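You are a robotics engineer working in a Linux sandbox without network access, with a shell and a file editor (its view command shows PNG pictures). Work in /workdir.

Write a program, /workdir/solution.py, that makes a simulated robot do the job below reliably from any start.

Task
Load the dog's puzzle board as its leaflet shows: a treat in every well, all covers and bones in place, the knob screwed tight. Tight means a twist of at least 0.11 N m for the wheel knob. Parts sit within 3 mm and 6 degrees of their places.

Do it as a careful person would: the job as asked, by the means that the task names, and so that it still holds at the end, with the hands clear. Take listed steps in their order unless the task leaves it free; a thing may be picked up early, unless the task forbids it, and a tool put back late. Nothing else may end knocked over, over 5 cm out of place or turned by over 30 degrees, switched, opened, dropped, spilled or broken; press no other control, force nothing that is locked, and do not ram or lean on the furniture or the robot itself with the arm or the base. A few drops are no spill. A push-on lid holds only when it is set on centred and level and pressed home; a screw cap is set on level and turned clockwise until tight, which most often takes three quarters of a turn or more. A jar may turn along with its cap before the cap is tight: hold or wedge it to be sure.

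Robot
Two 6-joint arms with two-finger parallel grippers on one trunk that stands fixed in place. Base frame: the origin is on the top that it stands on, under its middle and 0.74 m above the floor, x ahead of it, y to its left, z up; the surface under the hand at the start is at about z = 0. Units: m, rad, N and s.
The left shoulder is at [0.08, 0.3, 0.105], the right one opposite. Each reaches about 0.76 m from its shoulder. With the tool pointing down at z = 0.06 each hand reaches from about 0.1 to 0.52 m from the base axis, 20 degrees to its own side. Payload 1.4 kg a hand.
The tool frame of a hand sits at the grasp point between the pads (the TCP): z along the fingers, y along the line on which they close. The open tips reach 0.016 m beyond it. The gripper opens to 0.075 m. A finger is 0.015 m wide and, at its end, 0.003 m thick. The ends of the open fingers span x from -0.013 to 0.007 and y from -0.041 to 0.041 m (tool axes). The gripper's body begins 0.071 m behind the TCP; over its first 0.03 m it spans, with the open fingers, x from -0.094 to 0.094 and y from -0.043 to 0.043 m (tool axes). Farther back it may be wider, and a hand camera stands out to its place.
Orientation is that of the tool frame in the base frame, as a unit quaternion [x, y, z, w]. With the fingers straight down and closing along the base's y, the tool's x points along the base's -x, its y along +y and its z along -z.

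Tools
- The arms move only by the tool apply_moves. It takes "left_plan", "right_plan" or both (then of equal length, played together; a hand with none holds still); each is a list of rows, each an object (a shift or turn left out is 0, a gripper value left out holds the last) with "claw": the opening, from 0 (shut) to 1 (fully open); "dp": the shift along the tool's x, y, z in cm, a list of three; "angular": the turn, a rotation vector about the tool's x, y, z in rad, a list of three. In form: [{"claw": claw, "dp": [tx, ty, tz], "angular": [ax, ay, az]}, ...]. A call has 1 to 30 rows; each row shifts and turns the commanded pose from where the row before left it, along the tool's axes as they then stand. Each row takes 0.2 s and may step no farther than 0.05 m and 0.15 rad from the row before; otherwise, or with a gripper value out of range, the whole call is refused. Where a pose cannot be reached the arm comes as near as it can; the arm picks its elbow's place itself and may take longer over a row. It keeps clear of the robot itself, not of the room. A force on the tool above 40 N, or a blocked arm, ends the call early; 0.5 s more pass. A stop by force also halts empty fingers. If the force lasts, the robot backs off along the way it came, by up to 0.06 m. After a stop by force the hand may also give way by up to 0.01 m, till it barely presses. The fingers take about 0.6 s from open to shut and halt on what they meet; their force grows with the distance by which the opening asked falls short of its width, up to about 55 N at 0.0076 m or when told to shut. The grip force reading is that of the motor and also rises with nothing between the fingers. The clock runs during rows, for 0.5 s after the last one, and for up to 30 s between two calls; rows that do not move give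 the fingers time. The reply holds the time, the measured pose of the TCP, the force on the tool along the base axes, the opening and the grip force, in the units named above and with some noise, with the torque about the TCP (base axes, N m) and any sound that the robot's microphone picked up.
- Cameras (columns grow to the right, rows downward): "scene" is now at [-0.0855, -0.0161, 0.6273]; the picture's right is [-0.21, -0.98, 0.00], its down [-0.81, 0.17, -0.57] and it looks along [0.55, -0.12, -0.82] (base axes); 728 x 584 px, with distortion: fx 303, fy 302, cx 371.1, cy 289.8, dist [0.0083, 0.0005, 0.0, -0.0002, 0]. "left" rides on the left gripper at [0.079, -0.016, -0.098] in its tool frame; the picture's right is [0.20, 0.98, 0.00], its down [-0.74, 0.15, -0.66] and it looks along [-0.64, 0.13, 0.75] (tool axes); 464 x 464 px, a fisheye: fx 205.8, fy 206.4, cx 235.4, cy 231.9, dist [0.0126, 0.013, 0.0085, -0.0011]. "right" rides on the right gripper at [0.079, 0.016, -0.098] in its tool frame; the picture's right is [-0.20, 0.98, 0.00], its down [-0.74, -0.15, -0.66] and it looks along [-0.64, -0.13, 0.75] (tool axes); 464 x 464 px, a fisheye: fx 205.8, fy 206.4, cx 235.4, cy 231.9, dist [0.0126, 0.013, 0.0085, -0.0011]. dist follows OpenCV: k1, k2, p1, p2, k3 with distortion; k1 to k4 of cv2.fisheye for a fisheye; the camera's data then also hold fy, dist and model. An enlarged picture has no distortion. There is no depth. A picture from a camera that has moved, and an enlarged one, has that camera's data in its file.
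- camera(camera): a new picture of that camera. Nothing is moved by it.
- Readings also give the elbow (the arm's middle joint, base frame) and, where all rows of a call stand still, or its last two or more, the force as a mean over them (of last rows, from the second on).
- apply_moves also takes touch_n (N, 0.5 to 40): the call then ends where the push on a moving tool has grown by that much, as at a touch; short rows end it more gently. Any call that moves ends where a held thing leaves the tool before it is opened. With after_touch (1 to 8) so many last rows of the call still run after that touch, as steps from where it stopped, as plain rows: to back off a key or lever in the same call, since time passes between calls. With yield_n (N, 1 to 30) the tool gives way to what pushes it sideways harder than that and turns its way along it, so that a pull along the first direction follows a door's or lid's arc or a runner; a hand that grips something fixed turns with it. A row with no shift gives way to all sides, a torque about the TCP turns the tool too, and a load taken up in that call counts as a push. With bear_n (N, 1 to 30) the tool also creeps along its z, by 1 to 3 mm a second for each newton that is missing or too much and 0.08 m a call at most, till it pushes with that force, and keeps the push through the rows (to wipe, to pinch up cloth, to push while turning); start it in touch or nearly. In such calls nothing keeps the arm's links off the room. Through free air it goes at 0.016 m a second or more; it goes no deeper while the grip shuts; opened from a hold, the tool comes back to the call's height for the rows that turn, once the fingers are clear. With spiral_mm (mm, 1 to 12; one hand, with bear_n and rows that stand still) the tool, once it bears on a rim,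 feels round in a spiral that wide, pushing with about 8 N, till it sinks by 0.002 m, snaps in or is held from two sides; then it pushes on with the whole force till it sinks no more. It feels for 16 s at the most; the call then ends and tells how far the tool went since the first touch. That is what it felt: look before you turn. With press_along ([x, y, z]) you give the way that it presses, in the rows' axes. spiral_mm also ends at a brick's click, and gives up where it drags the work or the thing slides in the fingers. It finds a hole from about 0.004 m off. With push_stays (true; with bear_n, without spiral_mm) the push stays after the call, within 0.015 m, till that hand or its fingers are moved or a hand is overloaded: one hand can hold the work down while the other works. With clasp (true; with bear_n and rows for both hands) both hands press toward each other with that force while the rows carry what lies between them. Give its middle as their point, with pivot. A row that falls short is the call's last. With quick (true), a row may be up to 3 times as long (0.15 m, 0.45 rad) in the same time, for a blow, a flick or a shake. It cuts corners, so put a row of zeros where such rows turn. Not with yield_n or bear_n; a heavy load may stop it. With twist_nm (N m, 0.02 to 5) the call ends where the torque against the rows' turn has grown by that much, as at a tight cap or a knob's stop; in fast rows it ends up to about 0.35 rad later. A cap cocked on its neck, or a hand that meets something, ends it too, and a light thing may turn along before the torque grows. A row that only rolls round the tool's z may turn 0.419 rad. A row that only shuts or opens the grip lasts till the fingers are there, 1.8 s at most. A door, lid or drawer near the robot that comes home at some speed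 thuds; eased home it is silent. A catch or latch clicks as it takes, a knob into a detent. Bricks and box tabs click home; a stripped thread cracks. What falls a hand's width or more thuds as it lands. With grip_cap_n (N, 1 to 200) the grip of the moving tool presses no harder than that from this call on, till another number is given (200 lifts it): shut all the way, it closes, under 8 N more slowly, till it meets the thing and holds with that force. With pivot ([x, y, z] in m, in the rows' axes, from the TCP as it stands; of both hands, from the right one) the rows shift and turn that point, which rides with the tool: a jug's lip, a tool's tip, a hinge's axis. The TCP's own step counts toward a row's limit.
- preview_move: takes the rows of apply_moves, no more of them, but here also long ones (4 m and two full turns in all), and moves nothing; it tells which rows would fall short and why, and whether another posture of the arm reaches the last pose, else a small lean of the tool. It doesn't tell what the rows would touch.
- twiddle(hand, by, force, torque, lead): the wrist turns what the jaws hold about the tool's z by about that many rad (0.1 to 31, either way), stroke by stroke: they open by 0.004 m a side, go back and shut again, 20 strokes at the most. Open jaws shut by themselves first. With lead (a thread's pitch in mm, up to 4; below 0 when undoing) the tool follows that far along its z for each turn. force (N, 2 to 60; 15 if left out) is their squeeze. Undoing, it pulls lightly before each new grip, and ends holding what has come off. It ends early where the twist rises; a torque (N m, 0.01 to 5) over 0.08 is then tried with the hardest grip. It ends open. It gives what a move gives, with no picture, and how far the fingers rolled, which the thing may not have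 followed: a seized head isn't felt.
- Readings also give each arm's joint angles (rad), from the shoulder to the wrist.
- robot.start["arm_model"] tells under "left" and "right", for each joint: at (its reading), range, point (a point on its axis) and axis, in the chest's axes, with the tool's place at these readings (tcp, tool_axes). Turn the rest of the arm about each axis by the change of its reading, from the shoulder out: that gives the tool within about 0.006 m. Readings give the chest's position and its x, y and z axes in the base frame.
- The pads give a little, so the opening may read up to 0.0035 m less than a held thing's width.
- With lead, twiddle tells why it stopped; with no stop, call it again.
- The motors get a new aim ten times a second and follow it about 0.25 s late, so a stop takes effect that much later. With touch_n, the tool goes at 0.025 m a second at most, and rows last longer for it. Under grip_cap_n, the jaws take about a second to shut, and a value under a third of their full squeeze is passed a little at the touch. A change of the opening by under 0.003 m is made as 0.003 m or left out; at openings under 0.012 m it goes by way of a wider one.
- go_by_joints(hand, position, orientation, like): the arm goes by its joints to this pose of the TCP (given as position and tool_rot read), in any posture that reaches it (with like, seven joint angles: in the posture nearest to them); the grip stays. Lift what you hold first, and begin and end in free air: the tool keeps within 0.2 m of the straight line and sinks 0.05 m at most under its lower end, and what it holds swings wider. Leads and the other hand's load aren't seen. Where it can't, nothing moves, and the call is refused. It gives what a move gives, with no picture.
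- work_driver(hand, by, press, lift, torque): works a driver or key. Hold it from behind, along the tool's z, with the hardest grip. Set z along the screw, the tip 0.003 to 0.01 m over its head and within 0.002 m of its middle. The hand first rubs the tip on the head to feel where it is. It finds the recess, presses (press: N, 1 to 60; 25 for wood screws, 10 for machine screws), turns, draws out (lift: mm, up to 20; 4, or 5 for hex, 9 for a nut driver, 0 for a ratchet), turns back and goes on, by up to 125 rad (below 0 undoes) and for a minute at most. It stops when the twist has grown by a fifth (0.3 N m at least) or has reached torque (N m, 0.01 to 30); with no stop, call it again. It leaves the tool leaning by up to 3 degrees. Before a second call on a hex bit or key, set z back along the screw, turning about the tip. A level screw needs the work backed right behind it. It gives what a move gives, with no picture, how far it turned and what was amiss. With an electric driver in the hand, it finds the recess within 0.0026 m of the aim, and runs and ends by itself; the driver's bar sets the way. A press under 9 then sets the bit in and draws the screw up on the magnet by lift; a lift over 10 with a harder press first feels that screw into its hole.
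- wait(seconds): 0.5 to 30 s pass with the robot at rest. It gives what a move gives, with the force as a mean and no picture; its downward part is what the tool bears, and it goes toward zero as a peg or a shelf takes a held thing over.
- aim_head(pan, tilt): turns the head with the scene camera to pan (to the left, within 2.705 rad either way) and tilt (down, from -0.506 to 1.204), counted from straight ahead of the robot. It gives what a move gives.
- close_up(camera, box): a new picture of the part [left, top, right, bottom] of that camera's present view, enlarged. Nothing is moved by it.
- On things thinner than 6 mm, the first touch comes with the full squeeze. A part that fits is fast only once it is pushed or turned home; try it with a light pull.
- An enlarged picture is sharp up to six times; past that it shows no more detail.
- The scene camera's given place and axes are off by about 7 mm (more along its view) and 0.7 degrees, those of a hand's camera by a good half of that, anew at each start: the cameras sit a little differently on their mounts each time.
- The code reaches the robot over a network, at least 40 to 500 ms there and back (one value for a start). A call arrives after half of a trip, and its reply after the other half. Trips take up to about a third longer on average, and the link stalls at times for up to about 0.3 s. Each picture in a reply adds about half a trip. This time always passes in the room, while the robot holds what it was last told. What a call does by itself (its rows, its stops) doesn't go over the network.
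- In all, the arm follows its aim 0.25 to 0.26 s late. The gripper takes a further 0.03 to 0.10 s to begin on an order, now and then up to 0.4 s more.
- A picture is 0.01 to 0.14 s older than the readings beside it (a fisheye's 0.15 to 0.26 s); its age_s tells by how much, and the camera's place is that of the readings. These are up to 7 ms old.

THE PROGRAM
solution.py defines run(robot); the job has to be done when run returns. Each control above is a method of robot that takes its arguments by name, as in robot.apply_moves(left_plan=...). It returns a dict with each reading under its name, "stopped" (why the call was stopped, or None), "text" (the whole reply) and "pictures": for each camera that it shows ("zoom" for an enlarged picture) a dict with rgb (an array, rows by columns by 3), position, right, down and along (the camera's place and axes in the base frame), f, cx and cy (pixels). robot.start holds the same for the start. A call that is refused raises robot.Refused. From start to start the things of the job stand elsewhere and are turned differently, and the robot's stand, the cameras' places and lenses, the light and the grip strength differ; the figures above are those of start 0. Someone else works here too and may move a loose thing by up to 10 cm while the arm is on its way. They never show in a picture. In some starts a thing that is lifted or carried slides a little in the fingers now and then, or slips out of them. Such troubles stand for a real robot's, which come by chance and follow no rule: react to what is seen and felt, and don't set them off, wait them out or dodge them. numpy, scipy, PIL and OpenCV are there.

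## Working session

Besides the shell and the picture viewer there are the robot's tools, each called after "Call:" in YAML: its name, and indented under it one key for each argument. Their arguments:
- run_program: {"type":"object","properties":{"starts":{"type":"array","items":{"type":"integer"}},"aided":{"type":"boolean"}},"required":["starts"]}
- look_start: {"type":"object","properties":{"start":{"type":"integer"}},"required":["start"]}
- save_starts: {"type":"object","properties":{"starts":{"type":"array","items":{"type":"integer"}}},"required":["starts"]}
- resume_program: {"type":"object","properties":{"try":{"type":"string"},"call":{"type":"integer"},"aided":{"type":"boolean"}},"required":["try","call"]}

Start 0 reads:
time_s: 0.0
left_position: [0.398, 0.2969, 0.1149]
left_tool_rot: [0.0, 1.0, -0.003, -0.009]
left_contact_force: [0.0, 0.4, 0.5]
left_moment: [0.0, 0.0, 0.0]
left_grip_width: 0.075
left_gripper_force: 0.1
left_joint angles: [0.007, 0.447, 0.0, 1.319, 1.393, 1.566, 0.007]
left_elbow: [0.1941, 0.2989, 0.343]
right_position: [0.3961, -0.2964, 0.1222]
right_tool_rot: [-0.001, 1.0, 0.002, -0.018]
right_contact_force: [0.0, 0.5, 0.0]
right_moment: [0.02, -0.02, -0.02]
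right_grip_width: 0.075
right_gripper_force: 0.1
right_joint angles: [0.007, 0.461, 0.0, 1.274, 1.443, 1.566, 0.005]
right_elbow: [0.1971, -0.2988, 0.342]
chest position: [-0.0, -0.0, 0.105]
chest axes: [[1.0, 0.0, 0.0], [0.0, 1.0, 0.0], [0.0, 0.0, 1.0]]
head pan, tilt: [-0.213, 0.969]
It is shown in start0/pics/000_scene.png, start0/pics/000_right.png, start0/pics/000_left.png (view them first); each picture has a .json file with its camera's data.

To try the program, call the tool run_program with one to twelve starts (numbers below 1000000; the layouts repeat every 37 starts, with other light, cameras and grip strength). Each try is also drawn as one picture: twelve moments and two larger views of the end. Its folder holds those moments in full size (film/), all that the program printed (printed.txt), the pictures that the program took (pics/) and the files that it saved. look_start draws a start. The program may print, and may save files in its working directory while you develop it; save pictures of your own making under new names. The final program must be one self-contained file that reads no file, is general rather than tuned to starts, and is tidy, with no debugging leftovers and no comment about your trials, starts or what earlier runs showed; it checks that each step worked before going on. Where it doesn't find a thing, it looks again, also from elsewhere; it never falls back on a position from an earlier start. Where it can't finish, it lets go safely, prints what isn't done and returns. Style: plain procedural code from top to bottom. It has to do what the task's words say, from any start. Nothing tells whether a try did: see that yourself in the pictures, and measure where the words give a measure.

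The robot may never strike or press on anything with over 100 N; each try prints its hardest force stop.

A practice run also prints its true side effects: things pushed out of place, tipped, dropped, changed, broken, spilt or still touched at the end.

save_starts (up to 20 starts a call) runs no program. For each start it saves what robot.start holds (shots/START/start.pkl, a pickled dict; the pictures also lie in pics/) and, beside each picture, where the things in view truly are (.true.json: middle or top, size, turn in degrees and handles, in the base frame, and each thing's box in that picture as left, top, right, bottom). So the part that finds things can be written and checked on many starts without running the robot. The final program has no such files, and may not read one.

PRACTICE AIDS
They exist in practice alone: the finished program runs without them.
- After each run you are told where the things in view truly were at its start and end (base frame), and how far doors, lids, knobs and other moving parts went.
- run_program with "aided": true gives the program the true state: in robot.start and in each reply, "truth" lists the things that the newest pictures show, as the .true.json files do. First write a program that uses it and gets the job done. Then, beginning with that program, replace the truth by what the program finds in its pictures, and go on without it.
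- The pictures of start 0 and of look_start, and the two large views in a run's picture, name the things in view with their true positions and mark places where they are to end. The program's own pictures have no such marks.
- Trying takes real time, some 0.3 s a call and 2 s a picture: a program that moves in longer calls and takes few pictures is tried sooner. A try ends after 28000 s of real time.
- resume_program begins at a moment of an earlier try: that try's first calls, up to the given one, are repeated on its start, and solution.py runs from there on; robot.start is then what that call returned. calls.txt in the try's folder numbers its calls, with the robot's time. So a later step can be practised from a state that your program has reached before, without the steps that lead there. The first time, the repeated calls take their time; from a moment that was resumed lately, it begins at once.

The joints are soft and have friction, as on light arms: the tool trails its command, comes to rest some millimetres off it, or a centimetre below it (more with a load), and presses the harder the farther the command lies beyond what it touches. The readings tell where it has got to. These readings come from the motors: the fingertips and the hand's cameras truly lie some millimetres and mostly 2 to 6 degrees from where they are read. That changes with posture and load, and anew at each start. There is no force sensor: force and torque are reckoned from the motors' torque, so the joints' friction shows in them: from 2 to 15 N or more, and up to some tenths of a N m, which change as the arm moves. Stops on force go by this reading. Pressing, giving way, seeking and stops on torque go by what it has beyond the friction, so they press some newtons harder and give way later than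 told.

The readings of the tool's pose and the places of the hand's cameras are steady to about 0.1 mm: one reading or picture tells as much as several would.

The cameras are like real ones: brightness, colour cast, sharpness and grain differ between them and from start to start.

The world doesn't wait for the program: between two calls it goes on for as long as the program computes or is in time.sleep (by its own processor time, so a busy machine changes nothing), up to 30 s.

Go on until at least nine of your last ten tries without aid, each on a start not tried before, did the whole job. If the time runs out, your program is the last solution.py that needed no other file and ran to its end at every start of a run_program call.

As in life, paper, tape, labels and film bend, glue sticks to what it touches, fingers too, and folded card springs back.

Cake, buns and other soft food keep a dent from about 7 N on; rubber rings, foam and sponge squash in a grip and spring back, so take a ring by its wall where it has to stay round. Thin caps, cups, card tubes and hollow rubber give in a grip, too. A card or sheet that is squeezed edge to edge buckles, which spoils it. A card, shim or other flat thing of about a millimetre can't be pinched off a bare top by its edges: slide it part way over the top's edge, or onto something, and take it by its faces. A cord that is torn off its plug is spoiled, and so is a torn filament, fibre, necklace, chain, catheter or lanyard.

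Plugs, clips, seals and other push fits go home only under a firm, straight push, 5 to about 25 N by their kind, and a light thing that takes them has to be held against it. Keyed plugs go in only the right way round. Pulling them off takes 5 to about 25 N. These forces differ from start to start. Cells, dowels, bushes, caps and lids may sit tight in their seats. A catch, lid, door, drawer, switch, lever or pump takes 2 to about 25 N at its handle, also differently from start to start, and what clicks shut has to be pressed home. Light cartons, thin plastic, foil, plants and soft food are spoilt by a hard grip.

```bash
cd /workdir; ls -laR . | head -50; nproc; free -g; python3 -c "import cv2, scipy, numpy; print(cv2.__version__, scipy.__version__, numpy.__version__)"; for f in start0/pics/*.json; do echo $f; cat $f; echo; done
```

```text
.:
total 16
drwxr-xr-x  4 agent agent 4096 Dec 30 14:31 .
drwxr-xr-x 22 root  root  4096 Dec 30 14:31 ..
drwxr-xr-x  2 agent agent 4096 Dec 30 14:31 pics
drwxr-xr-x  3 agent agent 4096 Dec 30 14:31 start0

./pics:
total 8
drwxr-xr-x 2 agent agent 4096 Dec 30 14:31 .
drwxr-xr-x 4 agent agent 4096 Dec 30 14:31 ..

./start0:
total 12
drwxr-xr-x 3 agent agent 4096 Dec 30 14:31 .
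drwxr-xr-x 4 agent agent 4096 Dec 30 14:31 ..
drwxr-xr-x 2 agent agent 4096 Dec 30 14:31 pics

./start0/pics:
total 1228
drwxr-xr-x 2 agent agent   4096 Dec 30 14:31 .
drwxr-xr-x 3 agent agent   4096 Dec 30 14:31 ..
-rw-r--r-- 1 agent agent    271 Jan  1  1970 000_left.json
-rw-r--r-- 1 agent agent 317597 Jan  1  1970 000_left.png
-rw-r--r-- 1 agent agent    273 Jan  1  1970 000_right.json
-rw-r--r-- 1 agent agent 279493 Jan  1  1970 000_right.png
-rw-r--r-- 1 agent agent    276 Jan  1  1970 000_scene.json
-rw-r--r-- 1 agent agent 632870 Jan  1  1970 000_scene.png
2
               total        used        free      shared  buff/cache   available
Mem:               3           0           3           0           0           3
Swap:              0           0           0
4.12.0 1.16.1 2.3.5
start0/pics/000_left.json
{"position": [0.3218, 0.2807, 0.2136], "right": [-0.2035, 0.979, -0.0018], "down": [0.75, 0.1571, 0.6426], "along": [0.6294, 0.1293, -0.7662], "f": 205.8, "cx": 235.4, "cy": 231.9, "fy": 206.4, "dist": [0.0126, 0.013, 0.0085, -0.0011], "model": "fisheye", "age_s": 0.189}
start0/pics/000_right.json
{"position": [0.3206, -0.2815, 0.2234], "right": [0.2013, 0.9795, -0.0045], "down": [0.7625, -0.1538, 0.6285], "along": [0.615, -0.13, -0.7778], "f": 205.8, "cx": 235.4, "cy": 231.9, "fy": 206.4, "dist": [0.0126, 0.013, 0.0085, -0.0011], "model": "fisheye", "age_s": 0.203}
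start0/pics/000_scene.json
{"position": [-0.0855, -0.0161, 0.6273], "right": [-0.2114, -0.9774, 0.0], "down": [-0.8052, 0.1742, -0.5669], "along": [0.5541, -0.1198, -0.8238], "f": 303.0, "cx": 371.1, "cy": 289.8, "fy": 302.0, "dist": [0.0083, 0.0005, 0.0, -0.0002, 0], "model": "radial", "age_s": 0.026}
```

View /workdir/start0/pics/000_scene.png

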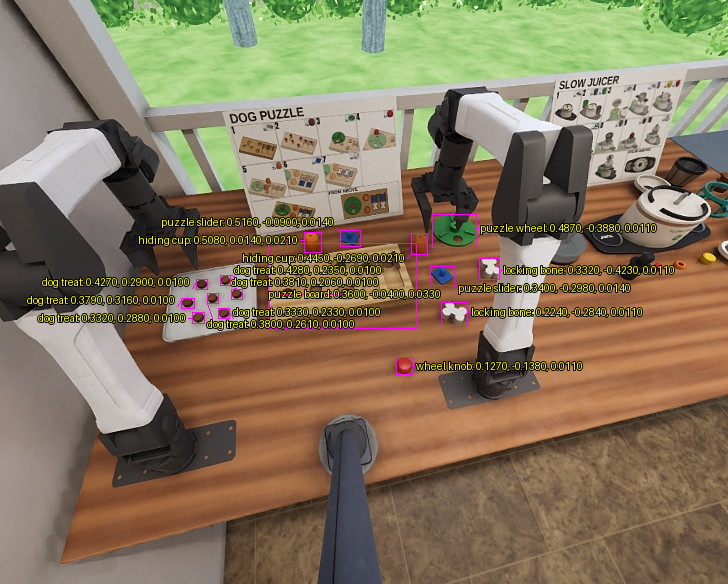

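View /workdir/start0/pics/000_right.png

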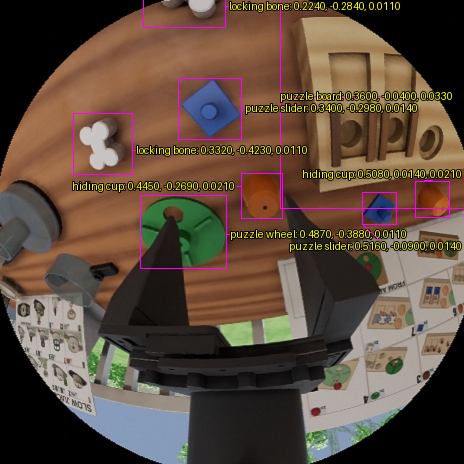

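View /workdir/start0/pics/000_left.png

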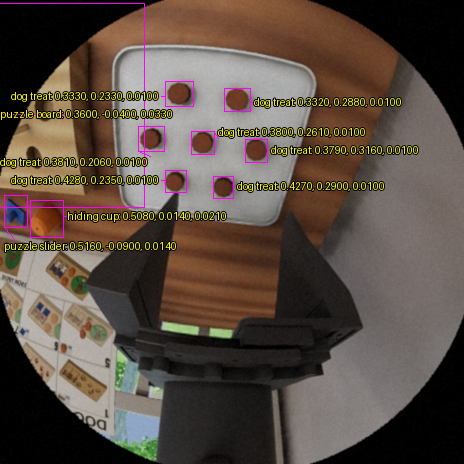

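Call:
save_starts:
  starts: [0,1,2,3,4,5,6,7,8,9,10,11,12,13,14,15,16,17,18,19]

```text
shots/0: start.pkl, pics/000_scene.true.json, pics/000_right.true.json, pics/000_left.true.json
shots/1: start.pkl, pics/000_scene.true.json, pics/000_right.true.json, pics/000_left.true.json
shots/2: start.pkl, pics/000_scene.true.json, pics/000_right.true.json, pics/000_left.true.json
shots/3: start.pkl, pics/000_scene.true.json, pics/000_right.true.json, pics/000_left.true.json
shots/4: start.pkl, pics/000_scene.true.json, pics/000_right.true.json, pics/000_left.true.json
shots/5: start.pkl, pics/000_scene.true.json, pics/000_right.true.json, pics/000_left.true.json
shots/6: start.pkl, pics/000_scene.true.json, pics/000_right.true.json, pics/000_left.true.json
shots/7: start.pkl, pics/000_scene.true.json, pics/000_right.true.json, pics/000_left.true.json
shots/8: start.pkl, pics/000_scene.true.json, pics/000_right.true.json, pics/000_left.true.json
shots/9: start.pkl, pics/000_scene.true.json, pics/000_right.true.json, pics/000_left.true.json
shots/10: start.pkl, pics/000_scene.true.json, pics/000_right.true.json, pics/000_left.true.json
shots/11: start.pkl, pics/000_scene.true.json, pics/000_right.true.json, pics/000_left.true.json
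shots/12: start.pkl, pics/000_scene.true.json, pics/000_right.true.json, pics/000_left.true.json
shots/13: start.pkl, pics/000_scene.true.json, pics/000_right.true.json, pics/000_left.true.json
shots/14: start.pkl, pics/000_scene.true.json, pics/000_right.true.json, pics/000_left.true.json
shots/15: start.pkl, pics/000_scene.true.json, pics/000_right.true.json, pics/000_left.true.json
shots/16: start.pkl, pics/000_scene.true.json, pics/000_right.true.json, pics/000_left.true.json
shots/17: start.pkl, pics/000_scene.true.json, pics/000_right.true.json, pics/000_left.true.json
shots/18: start.pkl, pics/000_scene.true.json, pics/000_right.true.json, pics/000_left.true.json
shots/19: start.pkl, pics/000_scene.true.json, pics/000_right.true.json, pics/000_left.true.json
```

```bash
cd /workdir; cat > solution.py <<'E'
import numpy as np
from PIL import Image
def run(robot):
    s=robot.start
    for k,v in s.items():
        if k!='pictures': print(k,v)
    r=robot.close_up(camera='scene',box=[215,90,415,240])
    for k,v in r.items():
        if k!='pictures': print(k,v)
    print({k:v for k,v in r['pictures']['zoom'].items() if k!='rgb'}, r['pictures']['zoom']['rgb'].shape)
    r=robot.close_up(camera='scene',box=[220,100,320,175])
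    r=robot.close_up(camera='scene',box=[310,95,410,170])
    r=robot.close_up(camera='scene',box=[230,160,330,235])
    r=robot.close_up(camera='scene',box=[310,150,410,225])
    r=robot.close_up(camera='scene',box=[260,220,440,340])
    r=robot.close_up(camera='scene',box=[400,200,520,340])
E
```

```text
(no output)
```

Call:
run_program:
  starts: [0]
  aided: true

```text
start 0: the program ran to its end; ended at 2 s after 7 calls; force stops 0; side effects: none; picture: runs/002_start0/film.png
truly, at the start (base frame, m): puzzle board middle [0.36, -0.04, 0.033], turned -90.0 degrees; dog treat middle [0.381, 0.206, 0.01], turned -89.0 degrees; dog treat middle [0.428, 0.235, 0.01], turned -66.0 degrees; dog treat middle [0.427, 0.29, 0.01], turned -43.0 degrees; dog treat middle [0.379, 0.316, 0.01], turned -20.0 degrees; dog treat middle [0.332, 0.288, 0.01], turned 3.0 degrees; dog treat middle [0.333, 0.233, 0.01], turned 26.0 degrees; dog treat middle [0.38, 0.261, 0.01], turned 49.0 degrees; puzzle wheel middle [0.487, -0.388, 0.011], turned -97.0 degrees; hiding cup middle [0.445, -0.269, 0.021], turned 136.0 degrees; hiding cup middle [0.508, 0.014, 0.021], turned -22.0 degrees; puzzle slider middle [0.34, -0.298, 0.014], turned 112.0 degrees; locking bone middle [0.224, -0.284, 0.011], turned -40.0 degrees; puzzle slider middle [0.516, -0.09, 0.014], turned -35.0 degrees; locking bone middle [0.332, -0.423, 0.011], turned 83.0 degrees; wheel knob middle [0.127, -0.138, 0.011], turned -36.0 degrees
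truly, at the end (base frame, m): puzzle board middle [0.36, -0.04, 0.033], turned -90.0 degrees; dog treat middle [0.381, 0.206, 0.01], turned -89.0 degrees; dog treat middle [0.428, 0.235, 0.01], turned -66.0 degrees; dog treat middle [0.427, 0.29, 0.01], turned -43.0 degrees; dog treat middle [0.379, 0.316, 0.01], turned -20.0 degrees; dog treat middle [0.332, 0.288, 0.01], turned 3.0 degrees; dog treat middle [0.333, 0.233, 0.01], turned 26.0 degrees; dog treat middle [0.38, 0.261, 0.01], turned 49.0 degrees; puzzle wheel middle [0.487, -0.388, 0.011], turned -97.0 degrees; hiding cup middle [0.445, -0.269, 0.021], turned 136.0 degrees; hiding cup middle [0.508, 0.014, 0.021], turned -22.0 degrees; puzzle slider middle [0.34, -0.298, 0.014], turned 112.0 degrees; locking bone middle [0.224, -0.284, 0.011], turned -40.0 degrees; puzzle slider middle [0.516, -0.09, 0.014], turned -35.0 degrees; locking bone middle [0.332, -0.423, 0.011], turned 83.0 degrees; wheel knob middle [0.127, -0.138, 0.011], turned -36.0 degrees
e board', 'centre': [0.36, -0.04, 0.033], 'size': [0.33, 0.17, 0.067], 'yaw': -90.0, 'tilt': 0, 'foot_top_z': [0.0, 0.067]}, {'name': 'dog treat', 'centre': [0.381, 0.206, 0.01], 'size': [0.022, 0.022, 0.012], 'yaw': -89.0, 'tilt': 0, 'foot_top_z': [0.004, 0.016]}, {'name': 'dog treat', 'centre': [0.428, 0.235, 0.01], 'size': [0.022, 0.022, 0.012], 'yaw': -66.0, 'tilt': 0, 'foot_top_z': [0.004, 0.016]}, {'name': 'dog treat', 'centre': [0.427, 0.29, 0.01], 'size': [0.022, 0.022, 0.012], 'yaw': -43.0, 'tilt': 0, 'foot_top_z': [0.004, 0.016]}, {'name': 'dog treat', 'centre': [0.379, 0.316, 0.01], 'size': [0.022, 0.022, 0.012], 'yaw': -20.0, 'tilt': 0, 'foot_top_z': [0.004, 0.016]}, {'name': 'dog treat', 'centre': [0.332, 0.288, 0.01], 'size': [0.022, 0.022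, 0.012], 'yaw': 3.0, 'tilt': 0, 'foot_top_z': [0.004, 0.016]}, {'name': 'dog treat', 'centre': [0.333, 0.233, 0.01], 'size': [0.022, 0.022, 0.012], 'yaw': 26.0, 'tilt': 0, 'foot_top_z': [0.004, 0.016]}, {'name': 'dog treat', 'centre': [0.38, 0.261, 0.01], 'size': [0.022, 0.022, 0.012], 'yaw': 49.0, 'tilt': 0, 'foot_top_z': [0.004, 0.016]}, {'name': 'puzzle wheel', 'centre': [0.487, -0.388, 0.011], 'size': [0.124, 0.124, 0.022], 'yaw': -97.0, 'tilt': 0, 'foot_top_z': [0.0, 0.022]}, {'name': 'hiding cup', 'centre': [0.445, -0.269, 0.021], 'size': [0.044, 0.044, 0.041], 'yaw': 136.0, 'tilt': 0, 'foot_top_z': [0.0, 0.041]}, {'name': 'hiding cup', 'centre': [0.508, 0.014, 0.021], 'size': [0.044, 0.044, 0.041], 'yaw': -22.0, 'tilt': 0, 'foot_top_z': [0.0, 0.041]}, {'name': 'puzzle slider', 'centre': [0.34, -0.298, 0.014], 'size': [0.04, 0.046, 0.027], 'yaw': 112.0, 'tilt': 0, 'foot_top_z': [0.0, 0.027]}, {'name': 'locking bone', 'centre': [0.224, -0.284, 0.011], 'size': [0.039, 0.051, 0.022], 'yaw': -40.0, 'tilt': 0, 'foot_top_z': [0.0, 0.022]}, {'name': 'puzzle slider', 'centre': [0.516, -0.09, 0.014], 'size': [0.04, 0.046, 0.027], 'yaw': -35.0, 'tilt': 0, 'foot_top_z': [0.0, 0.027]}, {'name': 'locking bone', 'centre': [0.332, -0.423, 0.011], 'size': [0.039, 0.051, 0.022], 'yaw': 83.0, 'tilt': 0, 'foot_top_z': [0.0, 0.022]}, {'name': 'wheel knob', 'centre': [0.127, -0.138, 0.011], 'size': [0.032, 0.032, 0.021], 'yaw': -36.0, 'tilt': 0, 'foot_top_z': [0.0, 0.021]}]
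{'position': array([-0.0855, -0.0161,  0.6273]), 'right': array([-0.2114, -0.9774,  0.    ]), 'down': array([-0.8052,  0.1742, -0.5669]), 'along': array([ 0.5541, -0.1198, -0.8238]), 'f': 1105.3, 'cx': 567.9, 'cy': 745.6, 'age_s': 0.046} (581, 728, 3)
```

```bash
cd /workdir; ls -R runs | head -60; head -c 5000 runs/002_start0/printed.txt; cat runs/002_start0/calls.txt; cat shots/0/pics/000_scene.true.json | head -c 3000
```

```text
runs:
002_start0

runs/002_start0:
calls.txt
film
film.png
pics
printed.txt
solution.py

runs/002_start0/film:
00_0s.png
01_0s.png
02_0s.png
03_0s.png
04_0s.png
05_0s.png
06_2s.png
07_2s.png
08_2s.png
09_2s.png
10_2s.png
11_2s.png

runs/002_start0/pics:
000_left.json
000_left.png
000_right.json
000_right.png
000_scene.json
000_scene.png
001_zoom.json
001_zoom.png
002_zoom.json
002_zoom.png
003_zoom.json
003_zoom.png
004_zoom.json
004_zoom.png
005_zoom.json
005_zoom.png
006_zoom.json
006_zoom.png
007_zoom.json
007_zoom.png
stopped None
text time_s: 0.0
left_position: [0.398, 0.2969, 0.1149]
left_tool_rot: [0.0, 1.0, -0.003, -0.009]
left_contact_force: [0.0, 0.4, 0.5]
left_moment: [0.0, 0.0, 0.0]
left_grip_width: 0.075
left_gripper_force: 0.1
left_joint angles: [0.007, 0.447, 0.0, 1.319, 1.393, 1.566, 0.007]
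left_elbow: [0.1941, 0.2989, 0.343]
right_position: [0.3961, -0.2964, 0.1222]
right_tool_rot: [-0.001, 1.0, 0.002, -0.018]
right_contact_force: [0.0, 0.5, 0.0]
right_moment: [0.02, -0.02, -0.02]
right_grip_width: 0.075
right_gripper_force: 0.1
right_joint angles: [0.007, 0.461, 0.0, 1.274, 1.443, 1.566, 0.005]
right_elbow: [0.1971, -0.2988, 0.342]
chest position: [-0.0, -0.0, 0.105]
chest axes: [[1.0, 0.0, 0.0], [0.0, 1.0, 0.0], [0.0, 0.0, 1.0]]
head pan, tilt: [-0.213, 0.969]
time_s 0.0
left_position [0.398, 0.2969, 0.1149]
left_tool_rot [0.0, 1.0, -0.003, -0.009]
left_contact_force [0.0, 0.4, 0.5]
left_moment [0.0, 0.0, 0.0]
left_grip_width 0.075
left_gripper_force 0.1
left_joint angles [0.007, 0.447, 0.0, 1.319, 1.393, 1.566, 0.007]
left_elbow [0.1941, 0.2989, 0.343]
right_position [0.3961, -0.2964, 0.1222]
right_tool_rot [-0.001, 1.0, 0.002, -0.018]
right_contact_force [0.0, 0.5, 0.0]
right_moment [0.02, -0.02, -0.02]
right_grip_width 0.075
right_gripper_force 0.1
right_joint angles [0.007, 0.461, 0.0, 1.274, 1.443, 1.566, 0.005]
right_elbow [0.1971, -0.2988, 0.342]
chest position [-0.0, -0.0, 0.105]
chest axes [[1.0, 0.0, 0.0], [0.0, 1.0, 0.0], [0.0, 0.0, 1.0]]
head pan, tilt [-0.213, 0.969]
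truth [{'name': 'puzzle board', 'centre': [0.36, -0.04, 0.033], 'size': [0.33, 0.17, 0.067], 'yaw': -90.0, 'tilt': 0, 'foot_top_z': [0.0, 0.067]}, {'name': 'dog treat', 'centre': [0.381, 0.206, 0.01], 'size': [0.022, 0.022, 0.012], 'yaw': -89.0, 'tilt': 0, 'foot_top_z': [0.004, 0.016]}, {'name': 'dog treat', 'centre': [0.428, 0.235, 0.01], 'size': [0.022, 0.022, 0.012], 'yaw': -66.0, 'tilt': 0, 'foot_top_z': [0.004, 0.016]}, {'name': 'dog treat', 'centre': [0.427, 0.29, 0.01], 'size': [0.022, 0.022, 0.012], 'yaw': -43.0, 'tilt': 0, 'foot_top_z': [0.004, 0.016]}, {'name': 'dog treat', 'centre': [0.379, 0.316, 0.01], 'size': [0.022, 0.022, 0.012], 'yaw': -20.0, 'tilt': 0, 'foot_top_z': [0.004, 0.016]}, {'name': 'dog treat', 'centre': [0.332, 0.288, 0.01], 'size': [0.022, 0.022, 0.012], 'yaw': 3.0, 'tilt': 0, 'foot_top_z': [0.004, 0.016]}, {'name': 'dog treat', 'centre': [0.333, 0.233, 0.01], 'size': [0.022, 0.022, 0.012], 'yaw': 26.0, 'tilt': 0, 'foot_top_z': [0.004, 0.016]}, {'name': 'dog treat', 'centre': [0.38, 0.261, 0.01], 'size': [0.022, 0.022, 0.012], 'yaw': 49.0, 'tilt': 0, 'foot_top_z': [0.004, 0.016]}, {'name': 'puzzle wheel', 'centre': [0.487, -0.388, 0.011], 'size': [0.124, 0.124, 0.022], 'yaw': -97.0, 'tilt': 0, 'foot_top_z': [0.0, 0.022]}, {'name': 'hiding cup', 'centre': [0.445, -0.269, 0.021], 'size': [0.044, 0.044, 0.041], 'yaw': 136.0, 'tilt': 0, 'foot_top_z': [0.0, 0.041]}, {'name': 'hiding cup', 'centre': [0.508, 0.014, 0.021], 'size': [0.044, 0.044, 0.041], 'yaw': -22.0, 'tilt': 0, 'foot_top_z': [0.0, 0.041]}, {'name': 'puzzle slider', 'centre': [0.34, -0.298, 0.014], 'size': [0.04, 0.046, 0.027], 'yaw': 112.0, 'tilt': 0, 'foot_top_z': [0.0, 0.027]}, {'name': 'locking bone', 'centre': [0.224, -0.284, 0.011], 'size': [0.039, 0.051, 0.022], 'yaw': -40.0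, 'tilt': 0, 'foot_top_z': [0.0, 0.022]}, {'name': 'puzzle slider', 'centre': [0.516, -0.09, 0.014], 'size': [0.04, 0.046, 0.027], 'yaw': -35.0, 'tilt': 0, 'foot_top_z': [0.0, 0.027]}, {'name': 'locking bone', 'centre': [0.332, -0.423, 0.011], 'size': [0.039, 0.051, 0.022], 'yaw': 83.0, 'tilt': 0, 'foot_top_z': [0.0, 0.022]}, {'name': 'wheel knob', 'centre': [0.127, -0.138, 0.011], 'size': [0.032, 0.032, 0.021], 'yaw': -36.0, 'tilt': 0, 'foot_top_z': [0.0, 0.021]}]
arm_model {'left': {'at': [0.00611, 0.44698, 0.0, 1.31895, 1.39277, 1.56626, 0.00646], 'range': [[-2.58309, 3.01942], [-1.53589, 2.05949], [0.0, 0.0], [0.03491, 3.05433], [-1.53589, 1.53589], [0.03491, 3.10669], [-2.05949, 2.05949]], 'point': [[0.06, 0.3, -0.0409], [0.08, 0.2999, 0.0], [0.08, 0.2999, 0.0], [0.1941, 0.2991, 0.2381], [0.4461, 0.2976, 0.2494], [0.4843, 0.2974, 0.1748], [0.4442, 0.2975, 0.1401]], 'axis': [[0.0, 0.0, -1.0], [0.0062, 1.0, 0.0], [0.0, 0.0, 0.0], [0.0062, 1.0, 0.0], [0.0062, 1.0, 0.0], [0.9998, -0.0062, -0.0171], [0.0172, 0.0044, 0.9998]], 'slides': [False, False, False, False, False, False, False], 'tcp': [0.398, 0.2969, 0.0099], 'tool_axes': [[-0.9999, -0.0002, 0.0172], [-0.0003, 1.0, -0.0044], [-0.0172, -0.0044, -0.9998]]}, 'right': {'at': [0.00681, 0.46007, 0.0, 1.27444, 1.44356, 1.56626, 0.00524], 'range': [[-2.58309, 3.01942], [-1.53589, 2.05949], [0.0, 0.0], [0.03491, 3.05433], [-1.53589, 1.53589], [0.03491, 3.10669], [-2.05949, 2.05949]], 'point': [[0.06, -0.3, -0.0409], [0.08, -0.2998, 0.0], [0.08, -0.2998, 0.0], [0.1972, -0.299, 0.2366], [0.4487, -0.2973, 0.2558], [0.4855, -0.2971, 0.1804], [0.4447, -0.2972, 0.1466]], 'axis': [[0.0, 0.0, 1.0], [-0.0068, 1.0, 0.0], [0.0,1 0.1 s close_up
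2 0.4 s close_up
3 0.7 s close_up
4 1.0 s close_up
5 1.3 s close_up
6 1.6 s close_up
7 1.9 s close_up
{"time_s": 0.0, "things": [{"name": "puzzle board", "centre": [0.36, -0.04, 0.033], "size": [0.33, 0.17, 0.067], "yaw": -90.0, "tilt": 0, "foot_top_z": [0.0, 0.067], "box": [268, 243, 416, 328]}, {"name": "dog treat", "centre": [0.381, 0.206, 0.01], "size": [0.022, 0.022, 0.012], "yaw": -89.0, "tilt": 0, "foot_top_z": [0.004, 0.016], "box": [231, 289, 242, 299]}, {"name": "dog treat", "centre": [0.428, 0.235, 0.01], "size": [0.022, 0.022, 0.012], "yaw": -66.0, "tilt": 0, "foot_top_z": [0.004, 0.016], "box": [220, 275, 230, 285]}, {"name": "dog treat", "centre": [0.427, 0.29, 0.01], "size": [0.022, 0.022, 0.012], "yaw": -43.0, "tilt": 0, "foot_top_z": [0.004, 0.016], "box": [196, 279, 207, 289]}, {"name": "dog treat", "centre": [0.379, 0.316, 0.01], "size": [0.022, 0.022, 0.012], "yaw": -20.0, "tilt": 0, "foot_top_z": [0.004, 0.016], "box": [181, 298, 194, 308]}, {"name": "dog treat", "centre": [0.332, 0.288, 0.01], "size": [0.022, 0.022, 0.012], "yaw": 3.0, "tilt": 0, "foot_top_z": [0.004, 0.016], "box": [192, 312, 204, 323]}, {"name": "dog treat", "centre": [0.333, 0.233, 0.01], "size": [0.022, 0.022, 0.012], "yaw": 26.0, "tilt": 0, "foot_top_z": [0.004, 0.016], "box": [218, 308, 229, 318]}, {"name": "dog treat", "centre": [0.38, 0.261, 0.01], "size": [0.022, 0.022, 0.012], "yaw": 49.0, "tilt": 0, "foot_top_z": [0.004, 0.016], "box": [207, 293, 218, 303]}, {"name": "puzzle wheel", "centre": [0.487, -0.388, 0.011], "size": [0.124, 0.124, 0.022], "yaw": -97.0, "tilt": 0, "foot_top_z": [0.0, 0.022], "box": [432, 214, 476, 247]}, {"name": "hiding cup", "centre": [0.445, -0.269, 0.021], "size": [0.044, 0.044, 0.041], "yaw": 136.0, "tilt": 0, "foot_top_z": [0.0, 0.041], "box":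 [411, 233, 427, 254]}, {"name": "hiding cup", "centre": [0.508, 0.014, 0.021], "size": [0.044, 0.044, 0.041], "yaw": -22.0, "tilt": 0, "foot_top_z": [0.0, 0.041], "box": [304, 232, 321, 252]}, {"name": "puzzle slider", "centre": [0.34, -0.298, 0.014], "size": [0.04, 0.046, 0.027], "yaw": 112.0, "tilt": 0, "foot_top_z": [0.0, 0.027], "box": [430, 266, 454, 285]}, {"name": "locking bone", "centre": [0.224, -0.284, 0.011], "size": [0.039, 0.051, 0.022], "yaw": -40.0, "tilt": 0, "foot_top_z": [0.0, 0.022], "box": [441, 302, 467, 325]}, {"name": "puzzle slider", "centre": [0.516, -0.09, 0.014], "size": [0.04, 0.046, 0.027], "yaw": -35.0, "tilt": 0, "foot_top_z": [0.0, 0.027], "box": [340, 230, 360, 246]}, {"name": "locking bone", "centre": [0.332, -0.423, 0.011], "size": [0.039, 0.051, 0.022], "yaw": 83.0, "tilt": 0, "foot_top_z": [0.0, 0.022], "box": [479, 258, 499, 279]}, {"name": "wheel knob", "centre": [0.127, -0.138, 0.011], "size": [0.032, 0.032, 0.021], "yaw": -36.0, "tilt": 0, "foot_top_z": [0.0, 0.021], "box": [396, 357, 412, 374]}]}
```

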